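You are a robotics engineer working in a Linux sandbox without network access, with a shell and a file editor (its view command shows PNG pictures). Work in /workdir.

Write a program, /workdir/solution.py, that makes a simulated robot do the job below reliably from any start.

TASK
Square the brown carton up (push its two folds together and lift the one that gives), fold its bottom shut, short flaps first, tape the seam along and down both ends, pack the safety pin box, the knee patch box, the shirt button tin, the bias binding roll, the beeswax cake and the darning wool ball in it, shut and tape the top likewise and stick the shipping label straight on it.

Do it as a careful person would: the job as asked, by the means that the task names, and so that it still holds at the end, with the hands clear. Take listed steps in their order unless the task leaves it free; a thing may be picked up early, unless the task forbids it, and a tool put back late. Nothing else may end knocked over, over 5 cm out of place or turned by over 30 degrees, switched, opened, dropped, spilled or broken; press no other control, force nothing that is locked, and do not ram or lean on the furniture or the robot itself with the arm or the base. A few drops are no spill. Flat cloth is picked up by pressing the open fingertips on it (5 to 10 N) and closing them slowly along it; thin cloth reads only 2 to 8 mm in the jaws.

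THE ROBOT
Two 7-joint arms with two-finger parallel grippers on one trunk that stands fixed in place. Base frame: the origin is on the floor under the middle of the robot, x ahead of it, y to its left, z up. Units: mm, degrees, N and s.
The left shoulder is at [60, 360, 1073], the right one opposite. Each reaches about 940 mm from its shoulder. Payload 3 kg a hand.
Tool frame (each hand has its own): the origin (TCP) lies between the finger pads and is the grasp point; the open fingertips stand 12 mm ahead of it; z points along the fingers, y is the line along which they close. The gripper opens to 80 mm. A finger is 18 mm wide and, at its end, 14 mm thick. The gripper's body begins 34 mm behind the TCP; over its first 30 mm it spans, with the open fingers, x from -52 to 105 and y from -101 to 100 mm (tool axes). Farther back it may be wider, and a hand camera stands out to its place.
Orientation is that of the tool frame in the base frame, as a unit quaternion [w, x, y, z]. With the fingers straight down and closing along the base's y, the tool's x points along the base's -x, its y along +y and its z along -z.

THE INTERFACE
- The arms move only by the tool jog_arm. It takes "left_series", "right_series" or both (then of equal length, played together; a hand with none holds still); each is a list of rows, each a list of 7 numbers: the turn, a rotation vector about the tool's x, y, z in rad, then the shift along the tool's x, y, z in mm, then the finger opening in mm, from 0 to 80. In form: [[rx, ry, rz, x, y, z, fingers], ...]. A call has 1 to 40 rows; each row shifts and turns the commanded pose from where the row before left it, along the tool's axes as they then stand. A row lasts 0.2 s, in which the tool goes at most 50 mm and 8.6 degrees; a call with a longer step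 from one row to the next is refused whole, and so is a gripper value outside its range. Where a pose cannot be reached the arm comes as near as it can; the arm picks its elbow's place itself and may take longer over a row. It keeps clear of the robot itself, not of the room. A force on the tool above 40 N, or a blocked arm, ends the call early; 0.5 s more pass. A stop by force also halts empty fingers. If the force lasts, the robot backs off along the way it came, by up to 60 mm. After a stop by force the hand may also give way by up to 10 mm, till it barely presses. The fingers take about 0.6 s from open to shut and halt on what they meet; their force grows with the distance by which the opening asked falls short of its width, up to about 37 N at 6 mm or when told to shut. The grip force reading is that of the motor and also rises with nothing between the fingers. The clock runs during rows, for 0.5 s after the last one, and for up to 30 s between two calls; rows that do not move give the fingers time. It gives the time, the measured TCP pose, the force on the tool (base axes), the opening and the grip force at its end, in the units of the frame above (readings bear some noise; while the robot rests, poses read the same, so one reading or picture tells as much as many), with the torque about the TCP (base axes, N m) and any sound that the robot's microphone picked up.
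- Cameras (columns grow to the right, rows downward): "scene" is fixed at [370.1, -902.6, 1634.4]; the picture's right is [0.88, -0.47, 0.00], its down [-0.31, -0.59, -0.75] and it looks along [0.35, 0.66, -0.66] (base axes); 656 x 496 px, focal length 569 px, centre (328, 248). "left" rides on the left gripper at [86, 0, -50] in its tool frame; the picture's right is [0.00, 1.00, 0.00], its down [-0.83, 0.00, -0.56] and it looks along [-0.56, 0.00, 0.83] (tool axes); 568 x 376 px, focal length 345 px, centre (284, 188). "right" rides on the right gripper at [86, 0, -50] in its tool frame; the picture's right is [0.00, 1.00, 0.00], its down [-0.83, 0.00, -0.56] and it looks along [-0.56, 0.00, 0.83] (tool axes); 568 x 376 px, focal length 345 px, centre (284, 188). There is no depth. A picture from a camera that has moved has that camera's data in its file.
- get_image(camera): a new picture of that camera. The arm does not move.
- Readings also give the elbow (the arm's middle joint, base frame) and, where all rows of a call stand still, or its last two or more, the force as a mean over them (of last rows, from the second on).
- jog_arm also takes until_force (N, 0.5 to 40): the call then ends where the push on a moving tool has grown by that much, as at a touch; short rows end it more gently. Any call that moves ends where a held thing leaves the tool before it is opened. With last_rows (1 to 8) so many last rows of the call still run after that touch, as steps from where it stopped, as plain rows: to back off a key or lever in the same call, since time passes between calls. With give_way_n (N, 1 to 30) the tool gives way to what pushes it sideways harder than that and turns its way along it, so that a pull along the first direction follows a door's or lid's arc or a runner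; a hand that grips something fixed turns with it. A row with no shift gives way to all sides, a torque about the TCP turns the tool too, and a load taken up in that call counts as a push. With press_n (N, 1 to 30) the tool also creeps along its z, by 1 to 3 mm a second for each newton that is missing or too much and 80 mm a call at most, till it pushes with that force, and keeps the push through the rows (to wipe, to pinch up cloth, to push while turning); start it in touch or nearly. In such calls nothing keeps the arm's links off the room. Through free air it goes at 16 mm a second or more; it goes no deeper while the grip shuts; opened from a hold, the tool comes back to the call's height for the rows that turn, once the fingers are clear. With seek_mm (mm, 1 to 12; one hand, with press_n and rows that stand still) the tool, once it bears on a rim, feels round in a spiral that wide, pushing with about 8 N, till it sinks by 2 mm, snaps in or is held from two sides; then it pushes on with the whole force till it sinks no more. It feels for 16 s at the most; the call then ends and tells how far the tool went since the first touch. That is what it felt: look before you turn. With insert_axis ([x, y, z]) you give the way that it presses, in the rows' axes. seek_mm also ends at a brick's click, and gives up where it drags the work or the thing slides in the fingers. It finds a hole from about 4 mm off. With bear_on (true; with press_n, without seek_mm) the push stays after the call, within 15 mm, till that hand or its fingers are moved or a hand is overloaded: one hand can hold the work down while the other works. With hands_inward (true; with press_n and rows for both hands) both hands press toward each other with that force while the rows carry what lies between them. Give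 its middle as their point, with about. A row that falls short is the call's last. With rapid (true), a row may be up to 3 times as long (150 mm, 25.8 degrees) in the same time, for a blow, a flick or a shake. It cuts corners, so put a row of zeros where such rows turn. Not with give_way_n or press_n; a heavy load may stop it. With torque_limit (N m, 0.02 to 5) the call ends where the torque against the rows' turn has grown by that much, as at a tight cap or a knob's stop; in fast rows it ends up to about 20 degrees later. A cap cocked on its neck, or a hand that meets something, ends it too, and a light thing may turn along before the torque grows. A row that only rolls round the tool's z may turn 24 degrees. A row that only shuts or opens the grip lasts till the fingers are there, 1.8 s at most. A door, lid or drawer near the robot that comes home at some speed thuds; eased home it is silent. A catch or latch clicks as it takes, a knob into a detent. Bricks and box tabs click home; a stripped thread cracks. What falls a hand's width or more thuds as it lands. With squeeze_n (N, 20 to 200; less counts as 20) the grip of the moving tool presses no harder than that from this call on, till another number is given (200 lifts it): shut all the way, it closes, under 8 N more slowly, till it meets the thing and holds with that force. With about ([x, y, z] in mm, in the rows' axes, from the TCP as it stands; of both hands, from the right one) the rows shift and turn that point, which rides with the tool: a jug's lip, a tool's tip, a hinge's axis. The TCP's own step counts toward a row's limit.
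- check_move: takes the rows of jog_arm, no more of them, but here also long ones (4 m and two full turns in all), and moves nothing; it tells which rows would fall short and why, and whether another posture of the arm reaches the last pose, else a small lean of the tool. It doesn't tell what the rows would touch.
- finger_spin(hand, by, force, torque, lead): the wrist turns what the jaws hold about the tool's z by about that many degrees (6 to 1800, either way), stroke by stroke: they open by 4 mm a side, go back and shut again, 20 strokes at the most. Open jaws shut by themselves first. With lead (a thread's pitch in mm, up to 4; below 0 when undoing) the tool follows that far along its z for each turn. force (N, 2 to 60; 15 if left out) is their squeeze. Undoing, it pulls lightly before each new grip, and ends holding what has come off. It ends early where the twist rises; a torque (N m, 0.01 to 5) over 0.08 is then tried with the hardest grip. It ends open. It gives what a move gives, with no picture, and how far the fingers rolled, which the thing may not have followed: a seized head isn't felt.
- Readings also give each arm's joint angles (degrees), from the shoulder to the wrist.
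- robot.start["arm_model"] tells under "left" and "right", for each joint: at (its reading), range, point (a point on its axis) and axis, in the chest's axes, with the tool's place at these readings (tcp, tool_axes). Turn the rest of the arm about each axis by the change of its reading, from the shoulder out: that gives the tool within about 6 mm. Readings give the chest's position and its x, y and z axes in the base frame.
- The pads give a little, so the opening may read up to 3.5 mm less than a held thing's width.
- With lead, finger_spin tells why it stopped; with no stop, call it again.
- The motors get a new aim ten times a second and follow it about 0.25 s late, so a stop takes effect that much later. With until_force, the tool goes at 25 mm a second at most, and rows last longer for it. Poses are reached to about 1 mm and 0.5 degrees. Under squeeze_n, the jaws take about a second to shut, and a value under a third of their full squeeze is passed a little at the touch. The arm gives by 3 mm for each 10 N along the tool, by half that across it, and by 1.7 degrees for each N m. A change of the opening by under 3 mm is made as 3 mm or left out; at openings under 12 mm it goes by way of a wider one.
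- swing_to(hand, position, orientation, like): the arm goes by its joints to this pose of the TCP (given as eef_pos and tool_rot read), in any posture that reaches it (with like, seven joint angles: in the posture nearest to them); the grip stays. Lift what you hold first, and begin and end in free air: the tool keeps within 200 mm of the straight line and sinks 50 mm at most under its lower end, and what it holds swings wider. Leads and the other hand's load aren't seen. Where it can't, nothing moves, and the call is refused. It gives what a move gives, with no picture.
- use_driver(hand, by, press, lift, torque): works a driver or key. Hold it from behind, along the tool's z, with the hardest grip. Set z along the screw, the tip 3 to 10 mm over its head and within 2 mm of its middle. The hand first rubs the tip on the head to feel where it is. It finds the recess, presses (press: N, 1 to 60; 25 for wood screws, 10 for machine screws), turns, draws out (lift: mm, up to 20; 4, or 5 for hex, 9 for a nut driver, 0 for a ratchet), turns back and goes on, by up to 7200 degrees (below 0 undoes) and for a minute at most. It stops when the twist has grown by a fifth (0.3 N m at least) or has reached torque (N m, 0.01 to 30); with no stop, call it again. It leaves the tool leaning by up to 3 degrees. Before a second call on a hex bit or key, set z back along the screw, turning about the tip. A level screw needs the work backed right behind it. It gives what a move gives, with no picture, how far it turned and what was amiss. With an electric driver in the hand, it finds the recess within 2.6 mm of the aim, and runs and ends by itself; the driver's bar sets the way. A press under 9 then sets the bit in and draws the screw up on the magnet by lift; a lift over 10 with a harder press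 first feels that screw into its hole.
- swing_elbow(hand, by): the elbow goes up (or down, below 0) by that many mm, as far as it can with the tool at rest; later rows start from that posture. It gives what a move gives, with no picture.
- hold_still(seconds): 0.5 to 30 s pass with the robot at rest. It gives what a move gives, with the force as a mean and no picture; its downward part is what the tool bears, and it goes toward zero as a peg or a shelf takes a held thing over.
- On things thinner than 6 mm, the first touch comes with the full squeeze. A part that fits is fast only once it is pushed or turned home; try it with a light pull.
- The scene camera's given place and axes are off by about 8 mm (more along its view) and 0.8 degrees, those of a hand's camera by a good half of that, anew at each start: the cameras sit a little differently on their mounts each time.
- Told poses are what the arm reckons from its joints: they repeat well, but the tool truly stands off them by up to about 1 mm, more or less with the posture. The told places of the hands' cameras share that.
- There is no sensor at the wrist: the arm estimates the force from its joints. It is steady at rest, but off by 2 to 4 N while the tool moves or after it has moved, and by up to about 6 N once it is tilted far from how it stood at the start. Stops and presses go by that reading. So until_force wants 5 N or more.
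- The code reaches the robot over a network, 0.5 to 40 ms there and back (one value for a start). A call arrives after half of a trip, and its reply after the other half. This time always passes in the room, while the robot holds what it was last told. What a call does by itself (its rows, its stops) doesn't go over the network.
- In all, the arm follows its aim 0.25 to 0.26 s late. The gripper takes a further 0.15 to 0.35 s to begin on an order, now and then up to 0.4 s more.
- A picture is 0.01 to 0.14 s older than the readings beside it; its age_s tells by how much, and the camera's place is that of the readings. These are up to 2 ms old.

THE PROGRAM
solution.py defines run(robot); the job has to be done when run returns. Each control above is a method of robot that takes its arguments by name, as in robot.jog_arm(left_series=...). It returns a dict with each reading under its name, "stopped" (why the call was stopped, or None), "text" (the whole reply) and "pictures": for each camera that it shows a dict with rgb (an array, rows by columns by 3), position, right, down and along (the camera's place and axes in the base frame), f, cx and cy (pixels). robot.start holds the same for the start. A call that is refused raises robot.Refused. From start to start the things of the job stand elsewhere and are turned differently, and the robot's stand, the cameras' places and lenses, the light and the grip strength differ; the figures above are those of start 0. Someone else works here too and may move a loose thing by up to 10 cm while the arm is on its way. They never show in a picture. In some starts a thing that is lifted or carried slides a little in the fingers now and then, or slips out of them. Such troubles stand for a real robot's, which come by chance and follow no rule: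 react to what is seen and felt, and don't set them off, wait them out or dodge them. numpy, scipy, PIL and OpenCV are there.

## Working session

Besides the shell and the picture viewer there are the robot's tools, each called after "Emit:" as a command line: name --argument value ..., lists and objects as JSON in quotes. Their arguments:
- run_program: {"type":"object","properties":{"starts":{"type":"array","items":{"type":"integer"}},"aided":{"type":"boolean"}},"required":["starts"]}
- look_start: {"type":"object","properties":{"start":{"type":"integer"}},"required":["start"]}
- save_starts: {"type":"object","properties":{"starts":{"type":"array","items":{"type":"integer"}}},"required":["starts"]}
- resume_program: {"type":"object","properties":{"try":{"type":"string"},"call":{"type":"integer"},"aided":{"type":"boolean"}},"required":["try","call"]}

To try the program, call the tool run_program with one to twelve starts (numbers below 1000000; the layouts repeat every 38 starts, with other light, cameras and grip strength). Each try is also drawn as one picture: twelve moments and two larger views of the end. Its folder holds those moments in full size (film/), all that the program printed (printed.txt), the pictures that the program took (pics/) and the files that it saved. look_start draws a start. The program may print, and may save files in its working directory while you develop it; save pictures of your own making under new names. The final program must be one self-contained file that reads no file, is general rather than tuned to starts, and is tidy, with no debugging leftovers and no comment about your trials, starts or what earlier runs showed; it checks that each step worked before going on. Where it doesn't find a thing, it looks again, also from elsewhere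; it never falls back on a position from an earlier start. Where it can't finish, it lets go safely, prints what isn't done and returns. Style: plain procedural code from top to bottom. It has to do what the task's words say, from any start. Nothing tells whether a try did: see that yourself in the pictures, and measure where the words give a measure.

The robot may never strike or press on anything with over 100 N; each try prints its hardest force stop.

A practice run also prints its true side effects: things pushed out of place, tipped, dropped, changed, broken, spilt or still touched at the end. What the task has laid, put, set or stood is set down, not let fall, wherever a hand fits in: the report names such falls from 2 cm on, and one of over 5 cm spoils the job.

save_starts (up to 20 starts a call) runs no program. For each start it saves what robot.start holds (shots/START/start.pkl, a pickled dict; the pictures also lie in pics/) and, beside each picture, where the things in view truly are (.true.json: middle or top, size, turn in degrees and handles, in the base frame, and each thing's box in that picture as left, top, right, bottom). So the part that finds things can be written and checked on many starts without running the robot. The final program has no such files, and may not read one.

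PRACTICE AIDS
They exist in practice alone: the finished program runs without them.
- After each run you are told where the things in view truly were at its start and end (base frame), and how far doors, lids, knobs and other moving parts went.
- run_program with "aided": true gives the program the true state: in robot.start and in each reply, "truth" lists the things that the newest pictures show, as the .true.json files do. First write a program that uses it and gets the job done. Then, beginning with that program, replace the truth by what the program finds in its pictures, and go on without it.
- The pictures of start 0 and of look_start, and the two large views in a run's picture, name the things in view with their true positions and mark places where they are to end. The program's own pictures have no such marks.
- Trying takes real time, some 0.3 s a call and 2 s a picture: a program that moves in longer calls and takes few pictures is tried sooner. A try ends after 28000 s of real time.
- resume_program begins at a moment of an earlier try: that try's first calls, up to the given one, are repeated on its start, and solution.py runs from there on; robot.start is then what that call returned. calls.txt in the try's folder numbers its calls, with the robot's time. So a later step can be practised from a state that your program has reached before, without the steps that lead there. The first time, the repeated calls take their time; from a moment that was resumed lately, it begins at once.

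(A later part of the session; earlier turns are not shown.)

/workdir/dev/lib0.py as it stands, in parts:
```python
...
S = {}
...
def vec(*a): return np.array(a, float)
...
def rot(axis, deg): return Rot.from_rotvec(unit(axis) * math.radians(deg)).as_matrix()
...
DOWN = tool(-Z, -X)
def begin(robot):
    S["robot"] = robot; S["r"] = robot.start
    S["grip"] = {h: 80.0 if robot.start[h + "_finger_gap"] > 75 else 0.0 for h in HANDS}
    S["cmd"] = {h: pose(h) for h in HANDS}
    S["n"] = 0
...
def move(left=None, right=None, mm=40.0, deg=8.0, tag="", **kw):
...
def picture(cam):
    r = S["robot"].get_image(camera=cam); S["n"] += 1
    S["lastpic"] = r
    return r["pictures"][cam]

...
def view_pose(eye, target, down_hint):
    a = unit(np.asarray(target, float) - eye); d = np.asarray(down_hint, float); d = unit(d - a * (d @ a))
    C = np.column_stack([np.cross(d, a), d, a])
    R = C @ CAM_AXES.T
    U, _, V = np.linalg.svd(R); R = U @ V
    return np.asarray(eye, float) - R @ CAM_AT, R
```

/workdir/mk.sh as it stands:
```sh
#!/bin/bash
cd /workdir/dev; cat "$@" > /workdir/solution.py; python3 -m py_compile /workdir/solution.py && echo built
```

Emit:
run_program --starts '[7]' --aided true

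```text
start 7: the program ran to its end; ended at 16 s after 15 calls; force stops 0; side effects: none; picture: runs/004_start7/film.png
truly, at the start (base frame, mm): brown carton middle [685.0, -10.0, 882.0], turned -90.0 degrees; safety pin box middle [737.0, 239.0, 896.0], turned 14.0 degrees; brown carton inside top [645.0, -10.0, 958.0], turned -90.0 degrees; knee patch box middle [827.0, 256.0, 898.0], turned 6.0 degrees; shirt button tin middle [918.0, 273.0, 897.0], turned 14.0 degrees; bias binding roll middle [720.0, 330.0, 899.0], turned 6.0 degrees; beeswax cake middle [811.0, 347.0, 896.0], turned 14.0 degrees; darning wool ball middle [901.0, 363.0, 901.0], turned 6.0 degrees; shipping label middle [634.0, -510.0, 955.0], turned -90.0 degrees; brown carton back bottom flap middle [601.0, -160.0, 891.0], turned to 0.0 degrees (shut 90.0, open 0.0); brown carton back wall middle [685.0, -160.0, 891.0], turned to 178.0 degrees (shut 90.0, open 0.0); brown carton back top flap middle [769.0, -160.0, 891.0], turned to 0.0 degrees (shut 90.0, open 0.0); brown carton front bottom flap middle [601.0, -10.0, 882.0], turned to 0.0 degrees (shut 90.0, open 0.0); brown carton left bottom flap middle [605.0, 25.0, 888.0], turned to 0.0 degrees (shut 90.0, open 0.0); brown carton left wall middle [685.0, 25.0, 888.0], turned to 2.0 degrees (shut 90.0, open 0.0); teal tape gun middle [710.0, -369.0, 909.0], turned 0.0 degrees
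truly, at the end (base frame, mm): brown carton middle [685.0, -10.0, 882.0], turned -90.0 degrees; safety pin box middle [737.0, 239.0, 896.0], turned 14.0 degrees; brown carton inside top [645.0, -10.0, 958.0], turned -90.0 degrees; knee patch box middle [827.0, 256.0, 898.0], turned 6.0 degrees; shirt button tin middle [918.0, 273.0, 897.0], turned 14.0 degrees; bias binding roll middle [720.0, 330.0, 899.0], turned 6.0 degrees; beeswax cake middle [811.0, 347.0, 896.0], turned 14.0 degrees; darning wool ball middle [901.0, 363.0, 901.0], turned 6.0 degrees; shipping label middle [634.0, -510.0, 955.0], turned -90.0 degrees; brown carton left bottom flap middle [605.0, 25.0, 888.0], turned to 0.0 degrees (shut 90.0, open 0.0); repair ticket middle [620.0, 560.0, 881.0], turned -90.0 degrees; brown carton back wall middle [685.0, -160.0, 891.0], turned to 178.0 degrees (shut 90.0, open 0.0); brown carton back top flap middle [769.0, -160.0, 891.0], turned to 0.0 degrees (shut 90.0, open 0.0); order tray middle [819.0, 301.0, 887.0], turned 10.0 degrees; rubber stamp middle [720.0, 560.0, 919.0], turned -90.0 degrees
truly, parts that move: brown carton back bottom flap turns from 90 (shut) to 0 (open) degrees: 0 at the start, 0 to 0 on the way, 0 at the end; brown carton back wall turns from 90 (shut) to 0 (open) degrees: 178 at the start, 178 to 178 on the way, 178 at the end; brown carton back top flap turns from 90 (shut) to 0 (open) degrees: 0 at the start, 0 to 0 on the way, 0 at the end; brown carton front bottom flap turns from 90 (shut) to 0 (open) degrees: 0 at the start, 0 to 0 on the way, 0 at the end; brown carton left bottom flap turns from 90 (shut) to 0 (open) degrees: 0 at the start, 0 to 0 on the way, 0 at the end; brown carton left wall turns from 90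 (shut) to 0 (open) degrees: 2 at the start, 2 to 2 on the way, 2 at the end; brown carton front top flap turns from 90 (shut) to 0 (open) degrees: 0 at the start, 0 to 0 on the way, 0 at the end; brown carton right wall turns from 90 (shut) to 0 (open) degrees: 2 at the start, 2 to 2 on the way, 2 at the end
 -0.1, -1.6] g=80.0 |r [712.3, -311.8, 1135.7] e=72.1/9.8 F=[1.8, 0.5, -1.3] g=80.0
time_s: 2.0
left_eef_pos: [500.3, 299.9, 1199.8]
left_tool_rot: [0.0, 0.001, 1.0, 0.0]
left_ft_force: [0.5, -0.1, -1.6]
left_ft_torque: [0.08, 0.17, -0.15]
left_finger_gap: 80.0
left_finger_force: 0.0
left_joint angles: [3.2, -21.1, 3.8, 121.9, 1.4, 79.2, 6.5]
left_elbow: [22.8, 357.1, 1397.0]
right_eef_pos: [712.3, -311.8, 1135.7]
right_tool_rot: [-0.212, 0.0, 0.977, -0.001]
right_ft_force: [1.8, 0.5, -1.3]
right_ft_torque: [-0.16, 0.24, -0.09]
right_finger_gap: 80.0
right_finger_force: 0.0
right_joint angles: [3.4, 53.0, 1.0, 24.5, 1.1, 126.9, 4.5]
right_elbow: [362.0, -341.1, 1197.0]
right hand out of reach, approached as far as the arm can: row 6 (row 6: the arm is stretched; short by 36.0 mm and 5.0 degrees)
left joints allow a turn about the tool's z of: [270.0, -120.0]
right joints allow a turn about the tool's z of: [120.0, -220.0]
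chest position: [0.2, -0.1, 1073.0]
chest axes: [[1.0, 0.0, -0.0001], [0.0, 1.0, 0.0], [0.0001, 0.0, 1.0]]
dict_keys(['stopped', 'text', 'time_s', 'left_eef_pos', 'left_tool_rot', 'left_ft_force', 'left_ft_torque', 'left_finger_gap', 'left_finger_force', 'left_joint angles', 'left_elbow', 'right_eef_pos', 'right_tool_rot', 'right_ft_force', 'right_ft_torque', 'right_finger_gap', 'right_finger_force', 'right_joint angles', 'right_elbow', 'right hand out of reach, approached as far as the arm can', "left joints allow a turn about the tool's z of", "right joints allow a turn about the tool's z of", 'chest position', 'chest axes', 'truth', 'pictures'])
taken
dict_keys(['stopped', 'text', 'taken', 'truth', 'pictures'])
[3]  t=2.8 |l [500.2, 300.0, 1199.8] e=0.3/0.1 F=[0.8, 1.2, 0.0] g=80.0 |r [712.8, -310.9, 1133.3] e=186.1/9.9 F=[2.3, 1.8, -1.9] g=80.0
[5]  t=5.4 |l [500.0, 300.1, 1199.9] e=0.1/0.2 F=[-0.9, -0.9, -1.3] g=80.0 |r [585.1, -311.1, 1110.6] e=170.0/9.9 F=[2.0, 1.3, -1.2] g=80.0
[7]  t=7.6 |l [499.6, 300.5, 1200.2] e=0.7/0.1 F=[1.2, 0.9, -1.5] g=80.0 |r [672.0, -229.8, 1127.4] e=181.3/9.8 F=[2.2, 2.0, -2.6] g=80.0
[9]  t=10.2 |l [499.8, 300.1, 1200.3] e=0.4/0.2 F=[-1.0, -0.5, -0.6] g=80.0 |r [669.2, -416.0, 1155.0] e=184.9/9.9 F=[-0.1, 0.0, 0.6] g=80.0
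[11]  t=12.4 |l [500.6, 299.6, 1199.8] e=0.7/0.1 F=[-0.3, 0.7, -1.3] g=80.0 |r [441.8, -462.5, 1149.1] e=163.4/9.9 F=[0.1, 0.1, -1.4] g=80.0
[13]  t=16.1 |l [500.2, 300.0, 1200.1] e=0.2/0.1 F=[0.0, -0.9, -0.6] g=80.0 |r [713.6, -138.6, 1333.4] e=213.5/9.9 F=[-1.1, -0.2, -0.4] g=80.0
```

```bash
cd /workdir; ls -R runs/004_start7 | head -60; head -c 700 runs/004_start7/printed.txt; echo; cat runs/004_start7/calls.txt | cut -c1-200
```

```text
runs/004_start7:
calls.txt
film
film.png
pics
printed.txt
solution.py

runs/004_start7/film:
00_0s.png
01_0s.png
02_5s.png
03_5s.png
04_5s.png
05_12s.png
06_12s.png
07_16s.png
08_16s.png
09_16s.png
10_16s.png
11_16s.png

runs/004_start7/pics:
000_left.json
000_left.png
000_right.json
000_right.png
000_scene.json
000_scene.png
002_right.json
002_right.png
004_right.json
004_right.png
007_right.json
007_right.png
009_right.json
009_right.png
011_right.json
011_right.png
014_right.json
014_right.png
016_right.json
016_right.png
017_scene.json
017_scene.png
/workdir/runs/004_start7 ['.link', 'solution.py', 'printed.txt', 'pics'] ['Refused', 'start']
dict_keys(['stopped', 'text', 'time_s', 'left_eef_pos', 'left_tool_rot', 'left_ft_force', 'left_ft_torque', 'left_finger_gap', 'left_finger_force', 'left_joint angles', 'left_elbow', 'right_eef_pos', 'right_tool_rot', 'right_ft_force', 'right_ft_torque', 'right_finger_gap', 'right_finger_force', 'right_joint angles', 'right_elbow', 'chest position', 'chest axes', 'truth', 'pictures', 'arm_model'])
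[{'name': 'brown carton', 'centre': [685.0, -10.0, 882.0], 'size': [220.0, 91.0, 4.0], 'yaw': -90.0, 'tilt': 0, 'foot_top_z': [880.0, 883.0]}, {'name': 'safety pin box', 'centre': [737.0, 239.0, 896.0], 's
1 2.0 s jog_arm
2 2.0 s get_image
3 2.8 s jog_arm
4 2.8 s get_image
5 5.4 s jog_arm
6 5.4 s get_image
7 7.6 s jog_arm
8 7.6 s get_image
9 10.2 s jog_arm
10 10.2 s get_image
11 12.4 s jog_arm
12 12.4 s get_image
13 16.1 s jog_arm
14 16.1 s get_image
15 16.1 s get_image
```

View /workdir/runs/004_start7/film.png

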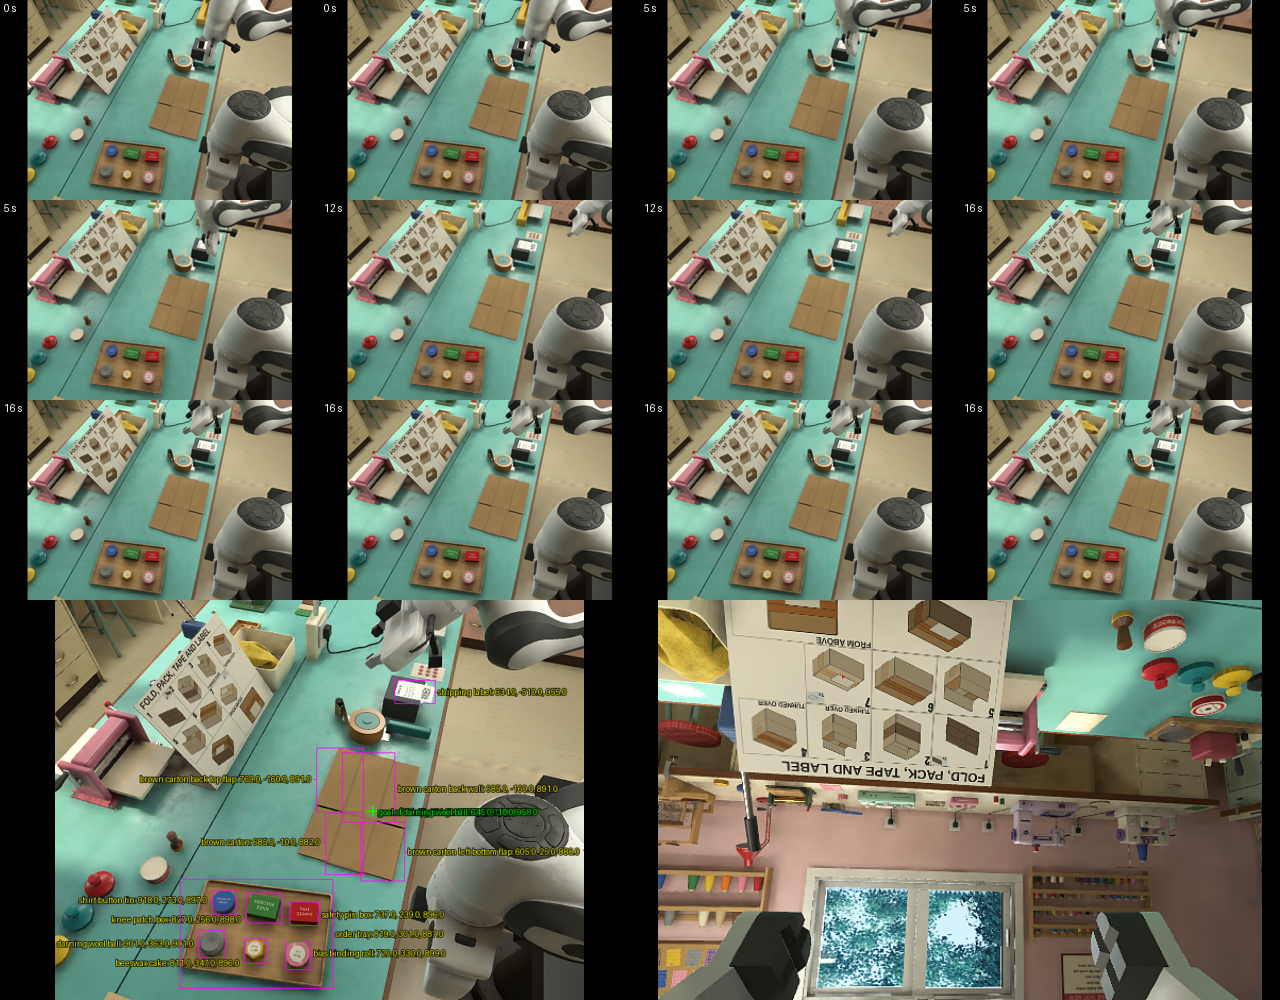

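```bash
cd /workdir; cat > dev/mont.py <<'EOF'
import sys, glob, os
from PIL import Image, ImageDraw
# usage: mont.py out cols scale files...
out, cols, sc = sys.argv[1], int(sys.argv[2]), float(sys.argv[3])
fs = sys.argv[4:]
ims = [Image.open(f).convert('RGB') for f in fs]
w = max(i.width for i in ims); h = max(i.height for i in ims)
w2, h2 = int(w*sc), int(h*sc)
rows = (len(ims)+cols-1)//cols
W = Image.new('RGB', (w2*cols, h2*rows))
for k,(f,i) in enumerate(zip(fs,ims)):
    i = i.resize((int(i.width*sc), int(i.height*sc)), Image.LANCZOS)
    d = ImageDraw.Draw(i); d.rectangle((0,0,130,12), fill='black'); d.text((2,0), f.split('/')[-3][-8:]+' '+os.path.basename(f)[:-4] if f.count('/')>1 else f, fill='yellow')
    W.paste(i, ((k%cols)*w2, (k//cols)*h2))
W.save(out)
EOF
python3 dev/mont.py /tmp/a.png 2 1.3 runs/004_start7/pics/0{02,07,09,11,14,16}_right.png
```

```text
(no output)
```

View /tmp/a.png

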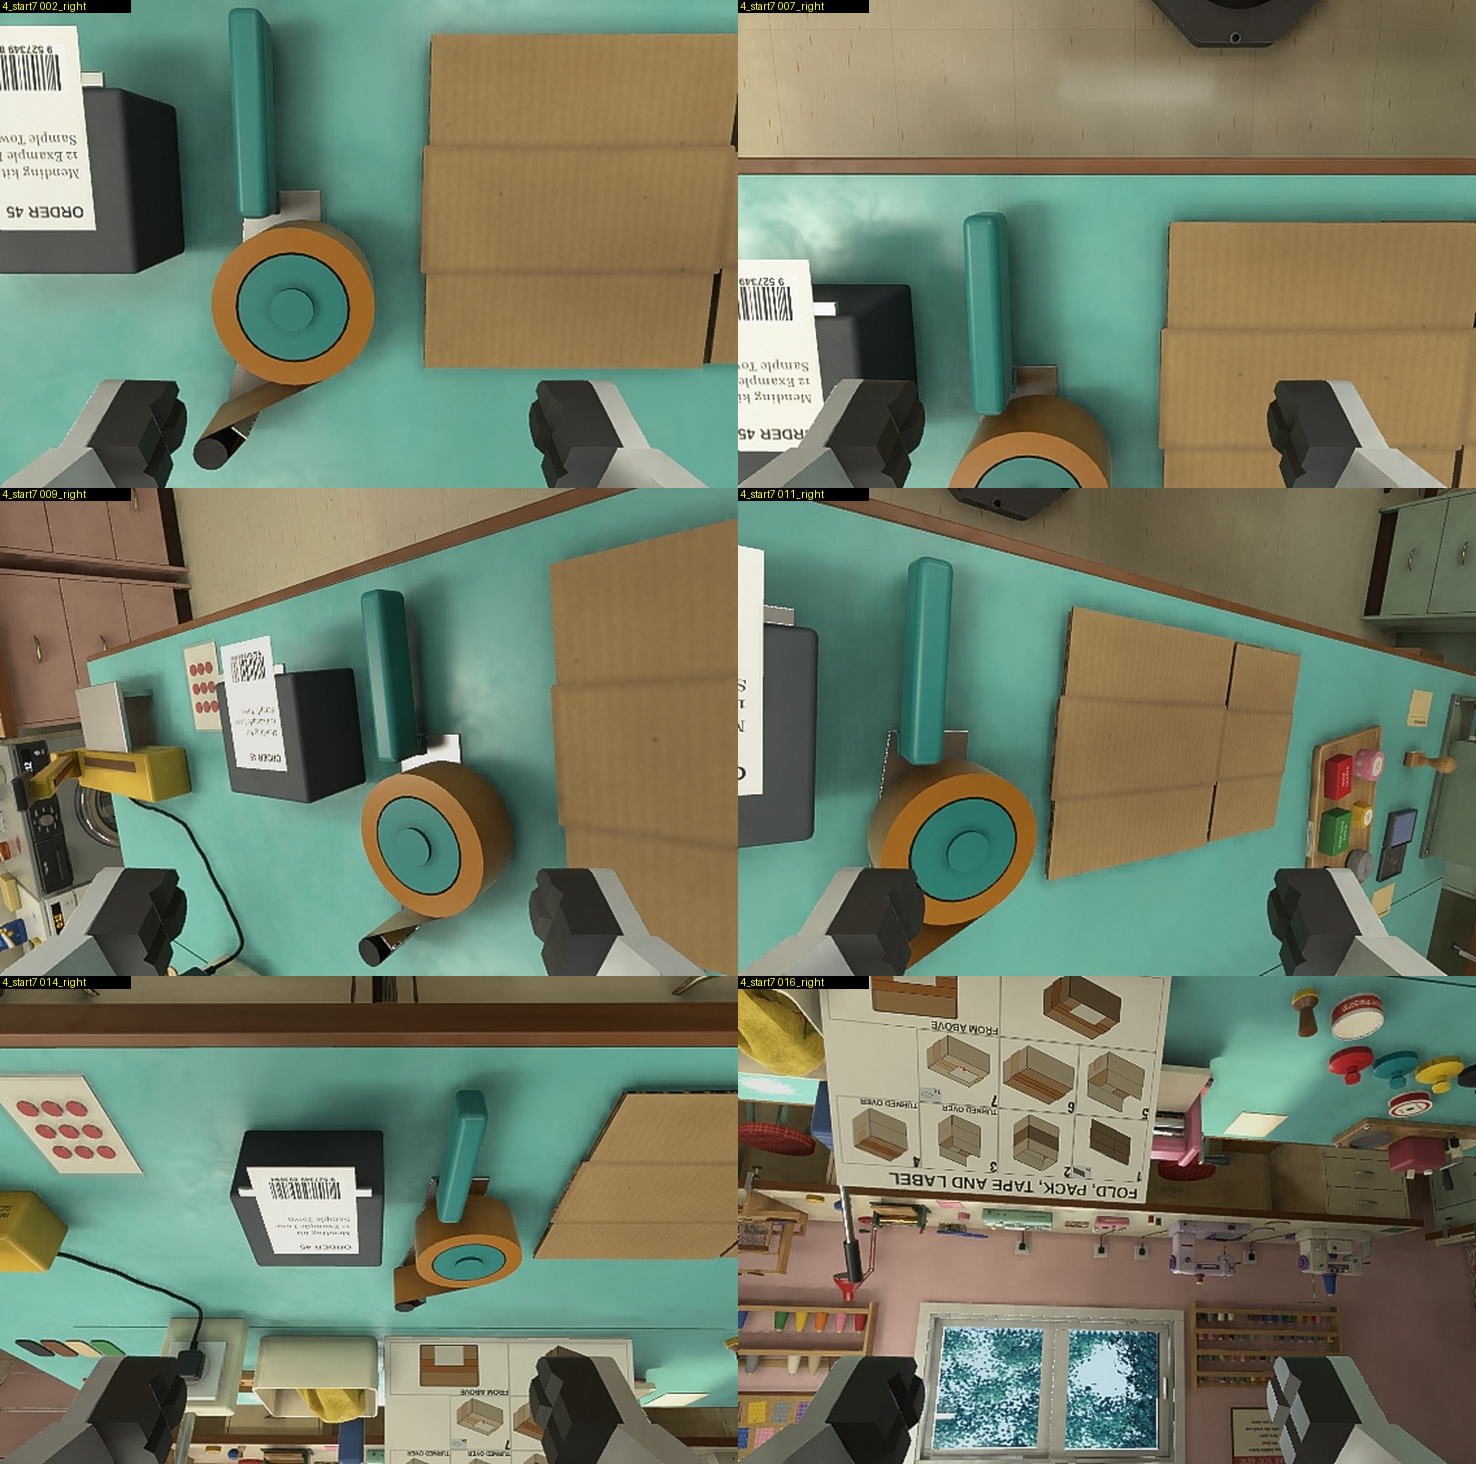

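```bash
cd /workdir/dev && cat > kin.py <<'EOF'
import math, pickle
import numpy as np
from scipy.spatial.transform import Rotation as Rot
_st = pickle.load(open('/workdir/shots/0/start.pkl','rb'))
MODEL = _st['arm_model']; CHEST = np.array([0,0,1073.0])
M = {h: {k: np.array(v, float) for k, v in MODEL[h].items()} for h in MODEL}
for h in M:
    M[h]['axis'] /= np.linalg.norm(M[h]['axis'], axis=1)[:, None]
    a = M[h]['axis']
    M[h]['K'] = np.array([[[0,-v[2],v[1]],[v[2],0,-v[0]],[-v[1],v[0],0]] for v in a])
    M[h]['KK'] = M[h]['K'] @ M[h]['K']
def fk(h, q):
    m = M[h]; d = np.radians(q - m['at'])
    Rs = np.eye(3) + np.sin(d)[:,None,None]*m['K'] + (1-np.cos(d))[:,None,None]*m['KK']
    R = np.eye(3); t = CHEST.copy(); P = np.empty((7,3)); A = np.empty((7,3))
    for i in range(7):
        P[i] = R @ m['point'][i] + t; A[i] = R @ m['axis'][i]
        R = R @ Rs[i]; t = P[i] - R @ m['point'][i]
    return R @ m['tcp'] + t, R @ m['tool_axes'].T, P, A
def rotvec(E):
    v = np.array([E[2,1]-E[1,2], E[0,2]-E[2,0], E[1,0]-E[0,1]])/2
    s = np.linalg.norm(v); c = (np.trace(E)-1)/2
    if s < 1e-6: return v if c > 0 else Rot.from_matrix(E).as_rotvec()
    return v/s*math.atan2(s,c)
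def ik(h, p, R, q0, iters=60, margin=3.0, centre=0.0):
    m = M[h]; lo = m['range'][:,0]+margin; hi = m['range'][:,1]-margin
    q = np.clip(np.array(q0,float), lo, hi); mid = (lo+hi)/2
    for it in range(iters):
        t, T, P, A = fk(h, q)
        e = np.r_[(p-t)/300, rotvec(R @ T.T)]
        n = np.linalg.norm(e)
        if n < 5e-4 and (centre == 0 or it > 15): break
        J = np.vstack([np.cross(A, t-P).T/300, A.T])
        if n > 0.4: e = e*0.4/n
        free = np.ones(7)
        for _ in range(2):
            Jf = J*free
            Ji = Jf.T @ np.linalg.inv(Jf @ Jf.T + 1e-3*np.eye(6))
            dq = Ji @ e
            if centre and it < iters - 8:
                g = -centre*free*((q-mid)/(hi-lo)*2)**5
                dq += g - Ji @ (Jf @ g)
            qn = q + np.degrees(dq)
            bad = ((qn < lo) & (q <= lo+1e-6)) | ((qn > hi) & (q >= hi-1e-6))
            if not bad.any(): break
            free[bad] = 0
        q = np.clip(qn, lo, hi)
    t, T, P, A = fk(h, q)
    return q, np.linalg.norm(p-t), math.degrees(np.linalg.norm(rotvec(R @ T.T)))
HOME = {h: M[h]['at'].copy() for h in M}
def slack(h, q):
    r = M[h]['range']; return float(np.minimum(q-r[:,0], r[:,1]-q).min())
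def ik_any(h, p, R, n=12, seed=0):
    rng = np.random.default_rng(seed); out = []
    r = M[h]['range']
    for i in range(n):
        q0 = HOME[h] if i == 0 else HOME[h] + rng.normal(0, 1, 7)*[50,30,60,30,70,40,90]
        q, e, a = ik(h, p, R, q0, centre=0.3)
        if e < 1 and a < 0.5: out.append(q)
    return out
if __name__ == '__main__':
    import time
    for h in M:
        print(h, fk(h, np.zeros(7))[2].round(0), fk(h, np.zeros(7))[3].round(2), fk(h, np.zeros(7))[0], fk(h, np.zeros(7))[1].round(2))
    t, T, P, A = fk('right', np.array([3.4, 53.0, 1.0, 24.5, 1.1, 126.9, 4.5])); print(t, Rot.from_matrix(T).as_quat(), P[3])
    t0=time.time(); print(ik('right', np.array([700,-100,900.]), np.diag([-1.,1,-1]), HOME['right']), time.time()-t0)
EOF
python3 kin.py
```

```text
left [[  60.  360. 1073.]
 [  60.  360. 1073.]
 [  60.  360. 1389.]
 [ 143.  360. 1389.]
 [  60.  360. 1773.]
 [  60.  360. 1773.]
 [ -28.  360. 1880.]] [[ 0.  0. -1.]
 [ 0.  1.  0.]
 [ 0.  0. -1.]
 [ 0.  1. -0.]
 [ 0. -0. -1.]
 [ 0.  1. -0.]
 [ 0. -0. -1.]] [ -28.09832083  360.00761213 1979.94767275] [[ 1.  0. -0.]
 [-0.  1.  0.]
 [ 0. -0.  1.]]
right [[  60. -360. 1073.]
 [  60. -360. 1073.]
 [  60. -360. 1389.]
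 [ 143. -360. 1389.]
 [  60. -360. 1773.]
 [  60. -360. 1773.]
 [ -28. -360. 1880.]] [[ 0.  0.  1.]
 [-0.  1.  0.]
 [ 0.  0.  1.]
 [ 0.  1. -0.]
 [ 0.  0.  1.]
 [ 0.  1. -0.]
 [ 0. -0.  1.]] [ -27.90913198 -360.02291334 1979.97484597] [[ 1.  0.  0.]
 [-0.  1. -0.]
 [-0.  0.  1.]]
[ 711.76065636 -311.12469951 1136.16793094] [-1.26014657e-03  9.77302920e-01 -2.21979816e-04 -2.11842783e-01] [ 361.35911156 -340.62957036 1197.25018991]
(array([11.44615669, 36.34807846, 12.69732728, 92.78283475, -9.51957004,
       51.92539823, 27.64126369]), np.float64(0.008703578269732755), 0.0008030748660341193) 0.0011973381042480469
```

```bash
cd /workdir/dev && cat > e2.py <<'EOF'
def run(robot):
    begin(robot)
    nose = vec(560+143, -369-52, 925)
    for yaw, dz, back in ((0, 45, 0), (-90, 45, 0), (-150, 45, 0), (90, 90, 30)):
        R = rot(Z, yaw) @ DOWN
        p = nose + vec(0, 0, dz) + R @ vec(-(8+back), 0, 0) * 1.0
        move(right=[(vec(*S["cmd"]["right"][0][:2], 1080),), (vec(*p[:2], 1080), R), (p, R)])
        picture("right")
    move(right=[(vec(*S["cmd"]["right"][0][:2], 1150),), (vec(500, -150, 1150), DOWN)])
    # straight down views
    move(right=[view_pose(vec(600, -400, 1130), vec(610, -400, 900), X)]); picture("right")
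    move(right=[view_pose(vec(660, -400, 1060), vec(680, -400, 900), X)]); picture("right")
    move(right=[(vec(500, -150, 1150), DOWN)])
    # left camera looks at the right hand
    move(left=[view_pose(vec(500, 200, 1230), vec(500, -150, 1230), Z)]); picture("left")
    move(right=[(vec(500, -150, 1150), rot(Z, 90) @ DOWN)]); picture("left")
    move(right=[(vec(500, -150, 1150), rot(Z, 90) @ DOWN, 0)]); picture("left"); picture("right")
    move(right=[(vec(500, -150, 1150), rot(Z, -90) @ DOWN, 0)]); picture("left")
    picture("scene")
EOF
/workdir/mk.sh lib0.py e2.py
```

```text
built
```

Emit:
run_program --starts '[2]'

```text
start 2: the program ran to its end; ended at 31 s after 24 calls; force stops 0; side effects: none; picture: runs/005_start2/film.png
truly, at the start (base frame, mm): brown carton middle [535.0, -10.0, 882.0], turned -90.0 degrees; safety pin box middle [464.0, 275.0, 896.0], turned -13.0 degrees; brown carton inside top [495.0, -10.0, 958.0], turned -90.0 degrees; knee patch box middle [552.0, 248.0, 898.0], turned -21.0 degrees; shirt button tin middle [640.0, 221.0, 897.0], turned -13.0 degrees; bias binding roll middle [490.0, 363.0, 899.0], turned -21.0 degrees; beeswax cake middle [578.0, 336.0, 896.0], turned -13.0 degrees; darning wool ball middle [666.0, 309.0, 901.0], turned -21.0 degrees; shipping label middle [484.0, -510.0, 955.0], turned -90.0 degrees; order tray middle [565.0, 292.0, 887.0], turned -17.0 degrees; rubber stamp middle [570.0, 560.0, 919.0], turned -90.0 degrees; repair ticket middle [470.0, 560.0, 881.0], turned -90.0 degrees; brown carton back wall middle [535.0, -160.0, 891.0], turned to 178.0 degrees (shut 90.0, open 0.0); brown carton back bottom flap middle [451.0, -160.0, 891.0], turned to 0.0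 degrees (shut 90.0, open 0.0); brown carton left wall middle [535.0, 25.0, 888.0], turned to 2.0 degrees (shut 90.0, open 0.0); brown carton front bottom flap middle [451.0, -10.0, 882.0], turned to 0.0 degrees (shut 90.0, open 0.0)
truly, at the end (base frame, mm): safety pin box middle [464.0, 275.0, 896.0], turned -13.0 degrees; knee patch box middle [552.0, 248.0, 898.0], turned -21.0 degrees; shirt button tin middle [640.0, 221.0, 897.0], turned -13.0 degrees; bias binding roll middle [490.0, 363.0, 899.0], turned -21.0 degrees; beeswax cake middle [578.0, 336.0, 896.0], turned -13.0 degrees; darning wool ball middle [666.0, 309.0, 901.0], turned -21.0 degrees; shipping label middle [484.0, -510.0, 955.0], turned -90.0 degrees; teal tape gun middle [560.0, -370.0, 909.0], turned 0.0 degrees; label feeder middle [510.0, -510.0, 917.0], turned -90.0 degrees; brown carton right top flap middle [615.0, -195.0, 884.0], turned to -0.0 degrees (shut 90.0, open 0.0); bag sealer plug middle [843.0, -720.0, 965.0], turned -90.0 degrees; brown carton back top flap middle [619.0, -160.0, 891.0], turned to 0.0 degrees (shut 90.0, open 0.0); brown carton right wall middle [535.0, -195.0, 884.0], turned to 2.0 degrees (shut 90.0, open 0.0); brown carton back wall middle [535.0, -160.0, 891.0], turned to 178.0 degrees (shut 90.0, open 0.0); yellow t-shirt middle [1039.0, -538.0, 918.0], its own corners (two of the hem, then the upper outer ends) [[957.0, -546.0, 886.0], [1023.0, -533.0, 886.0], [1087.0, -636.0, 886.0], [981.0, -470.0, 886.0]], the middle of its top edge [1119.0, -559.0, 886.0], 19% lying open; sewing basket middle [1030.0, -552.0, 925.0], turned -90.0 degrees
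truly, parts that move: brown carton back wall turns from 90 (shut) to 0 (open) degrees: 178 at the start, 178 to 178 on the way, 178 at the end; brown carton back bottom flap turns from 90 (shut) to 0 (open) degrees: 0 at the start, 0 to 0 on the way, 0 at the end; brown carton left wall turns from 90 (shut) to 0 (open) degrees: 2 at the start, 2 to 2 on the way, 2 at the end; brown carton front bottom flap turns from 90 (shut) to 0 (open) degrees: 0 at the start, 0 to 0 on the way, 0 at the end; brown carton right top flap turns from 90 (shut) to 0 (open) degrees: -0 at the start, -0 to -0 on the way, -0 at the end; brown carton back top flap turns from 90 (shut) to 0 (open) degrees: 0 at the start, 0 to 0 on the way, 0 at the end; brown carton right wall turns from 90 (shut) to 0 (open) degrees: 2 at the start, 2 to 2 on the way, 2 at the end; brown carton right bottom flap turns from 90 (shut) to 0 (open) degrees: -0 at the start, -0 to -0 on the way, -0 at the end
[1]  t=4.0 |l [500.6, 350.1, 1120.4] e=0.4/0.0 F=[0.9, 0.0, -1.0] g=79.9 |r [711.4, -420.8, 970.2] e=0.5/0.0 F=[-0.6, 0.7, 0.0] g=79.9
[3]  t=8.1 |l [500.6, 350.0, 1120.4] e=0.3/0.0 F=[-0.2, -1.1, -1.9] g=79.9 |r [703.1, -429.2, 970.0] e=0.2/0.2 F=[0.2, 0.8, 1.4] g=79.9
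[5]  t=11.6 |l [500.5, 349.7, 1120.6] e=0.5/0.0 F=[-0.5, 0.6, 0.3] g=79.9 |r [695.9, -425.4, 969.8] e=0.5/0.3 F=[-0.4, 1.4, 1.3] g=79.9
[7]  t=13.6 |l [500.9, 349.7, 1120.3] e=0.2/0.0 F=[-0.7, -2.7, -0.2] g=79.9 |r [696.6, -420.3, 1079.9] e=75.1/107.8 F=[-0.6, -0.8, -0.1] g=79.9
[9]  t=14.3 |l [500.9, 349.8, 1120.4] e=0.1/0.0 F=[-1.7, -1.0, 0.0] g=79.9 |r [696.7, -419.9, 1102.5] e=337.3/162.2 F=[1.6, -0.8, -1.4] g=79.9
[10]  t=16.7 |l [500.7, 350.0, 1120.3] e=0.2/0.0 F=[-1.4, 0.3, -0.9] g=79.9 |r [527.9, -270.5, 1017.8] e=177.5/161.8 F=[0.1, -1.1, -1.0] g=79.9
[12]  t=17.9 |l [500.9, 350.1, 1120.2] e=0.2/0.0 F=[-2.2, -1.9, -0.1] g=79.9 |r [457.0, -294.5, 960.8] e=278.0/161.7 F=[1.9, 1.2, -1.0] g=79.9
[14]  t=20.5 |l [500.9, 350.0, 1120.2] e=0.1/0.0 F=[-1.6, -0.8, -1.2] g=79.9 |r [708.5, -432.3, 1082.7] e=357.3/161.8 F=[-0.8, -0.9, 0.4] g=79.9
[15]  t=23.6 |l [500.2, 110.3, 1273.4] e=0.5/0.2 F=[0.8, -0.7, -1.2] g=79.9 |r [708.4, -431.7, 1083.1] e=356.7/161.7 F=[-0.9, -0.8, 1.7] g=79.9
[17]  t=26.6 |l [500.3, 110.6, 1273.1] e=0.5/0.1 F=[0.8, -1.7, -0.3] g=79.9 |r [708.4, -431.9, 1082.7] e=357.0/161.5 F=[-0.2, -0.6, 0.6] g=79.9
[19]  t=28.0 |l [500.3, 110.6, 1273.2] e=0.5/0.1 F=[0.8, -1.6, -0.4] g=79.9 |r [708.4, -431.7, 1082.7] e=356.8/161.5 F=[-0.2, -0.5, 0.7] g=0.0
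[22]  t=31.0 |l [500.4, 110.6, 1273.1] e=0.6/0.1 F=[1.9, -1.8, -2.0] g=79.9 |r [708.1, -431.7, 1083.2] e=356.5/72.1 F=[-0.4, 0.6, -0.8] g=0.0
```

```bash
cd /workdir; ls runs/005_start2/pics/*.png; python3 dev/mont.py /tmp/a.png 2 1.5 $(ls runs/005_start2/pics/*_right.png | sed -n 2,5p)
```

```text
runs/005_start2/pics/000_left.png
runs/005_start2/pics/000_right.png
runs/005_start2/pics/000_scene.png
runs/005_start2/pics/002_right.png
runs/005_start2/pics/005_right.png
runs/005_start2/pics/007_right.png
runs/005_start2/pics/010_right.png
runs/005_start2/pics/013_right.png
runs/005_start2/pics/015_right.png
runs/005_start2/pics/019_left.png
runs/005_start2/pics/022_left.png
runs/005_start2/pics/024_left.png
runs/005_start2/pics/025_right.png
runs/005_start2/pics/027_left.png
runs/005_start2/pics/028_scene.png
```

View /tmp/a.png

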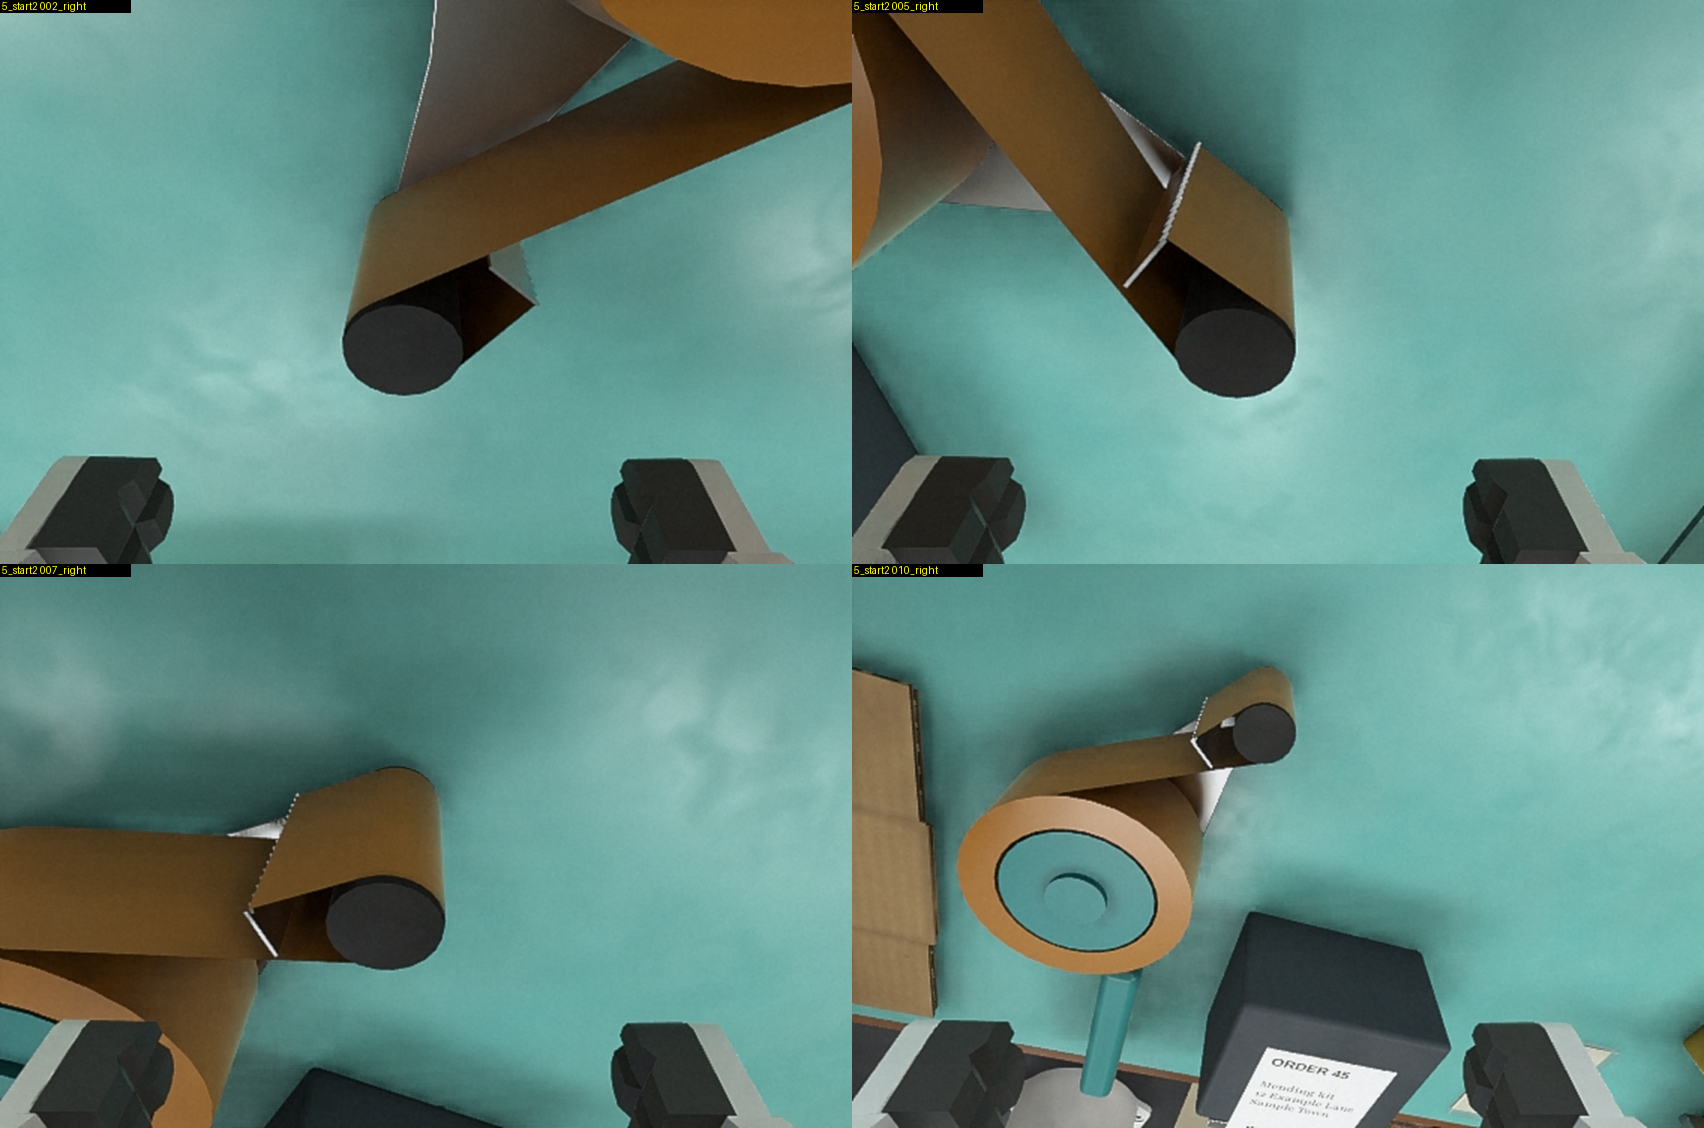

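```bash
cd /workdir/dev && cat > vis.py <<'EOF'
import json, numpy as np, cv2
from PIL import Image
def load(path):
    path = path[:-4] if path.endswith('.png') else path
    c = json.load(open(path + '.json')); c = {k: (np.array(v, float) if isinstance(v, list) else v) for k, v in c.items()}
    c['rgb'] = np.array(Image.open(path + '.png').convert('RGB')); return c
def project(c, P):
    d = np.asarray(P, float) - c['position']; z = d @ c['along']
    return np.stack([c['cx'] + c['f'] * (d @ c['right']) / z, c['cy'] + c['f'] * (d @ c['down']) / z], -1)
def ray(c, u, v): return c['along'] + c['right'] * (u - c['cx']) / c['f'] + c['down'] * (v - c['cy']) / c['f']
def onz(c, u, v, z):
    r = ray(c, u, v); return c['position'] + r * (z - c['position'][2]) / r[2]
def rectify(c, o, e1, e2, n1, n2, res, grid=10):
    a, b = np.meshgrid(np.arange(int(n1/res)) * res, np.arange(int(n2/res)) * res)
    P = np.asarray(o, float) + a[..., None] * np.asarray(e1, float) + b[..., None] * np.asarray(e2, float)
    uv = project(c, P).astype(np.float32) - 0.5
    im = cv2.remap(c['rgb'], uv[..., 0], uv[..., 1], cv2.INTER_CUBIC)
    if grid:
        ov = im.copy()
        for k in np.arange(0, n1, grid): cv2.line(ov, (int(k/res), 0), (int(k/res), im.shape[0]), (255, 255, 0) if k % (5*grid) == 0 else (255, 255, 255), 1)
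        for k in np.arange(0, n2, grid): cv2.line(ov, (0, int(k/res)), (im.shape[1], int(k/res)), (255, 255, 0) if k % (5*grid) == 0 else (255, 255, 255), 1)
        im = (0.7*im + 0.3*ov).astype(np.uint8)
    return im
def save(im, path): Image.fromarray(im).save(path)
def tri(obs):
    A = np.zeros((3,3)); b = np.zeros(3)
    for c,u,v in obs:
        r = ray(c,u,v); r/=np.linalg.norm(r); M = np.eye(3)-np.outer(r,r); A+=M; b+=M@c['position']
    return np.linalg.solve(A,b)
EOF
python3 -c "
from vis import *
d='/workdir/runs/005_start2/pics/'
a,b,c=[load(d+n) for n in ('002_right','005_right','007_right')]
print('roller top', tri([(a,404/1.5,350/1.5),(b,(1235-852)/1.5,353/1.5),(c,385/1.5,(922-564)/1.5)]))
print('blade tip top', tri([(a,539/1.5,304/1.5),(b,(1167-852)/1.5,240/1.5),(c,247/1.5,(911-564)/1.5)]))
print('blade root top', tri([(a,491/1.5,268/1.5),(b,(1126-852)/1.5,287/1.5),(c,277/1.5,(955-564)/1.5)]))
g=load('/workdir/runs/004_start7/pics/002_right')
i1=rectify(g,(710-160,-369+80,936),(1,0,0),(0,-1,0),330,160,0.25)
i2=rectify(g,(710-160,-369+80,881),(1,0,0),(0,-1,0),330,160,0.25)
i3=np.hstack([rectify(k,(560+100,-370,936),(1,0,0),(0,-1,0),66,80,0.15) for k in (a,b,c)])
save(np.vstack([i1,i2,i3[:,:1320]]),'/tmp/a.png')
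"
```

```text
roller top [ 697.20371118 -418.75179914  935.78227382]
blade tip top [ 686.29271933 -390.67118039  935.69862663]
blade root top [ 676.94174452 -401.12334884  936.20803337]
```

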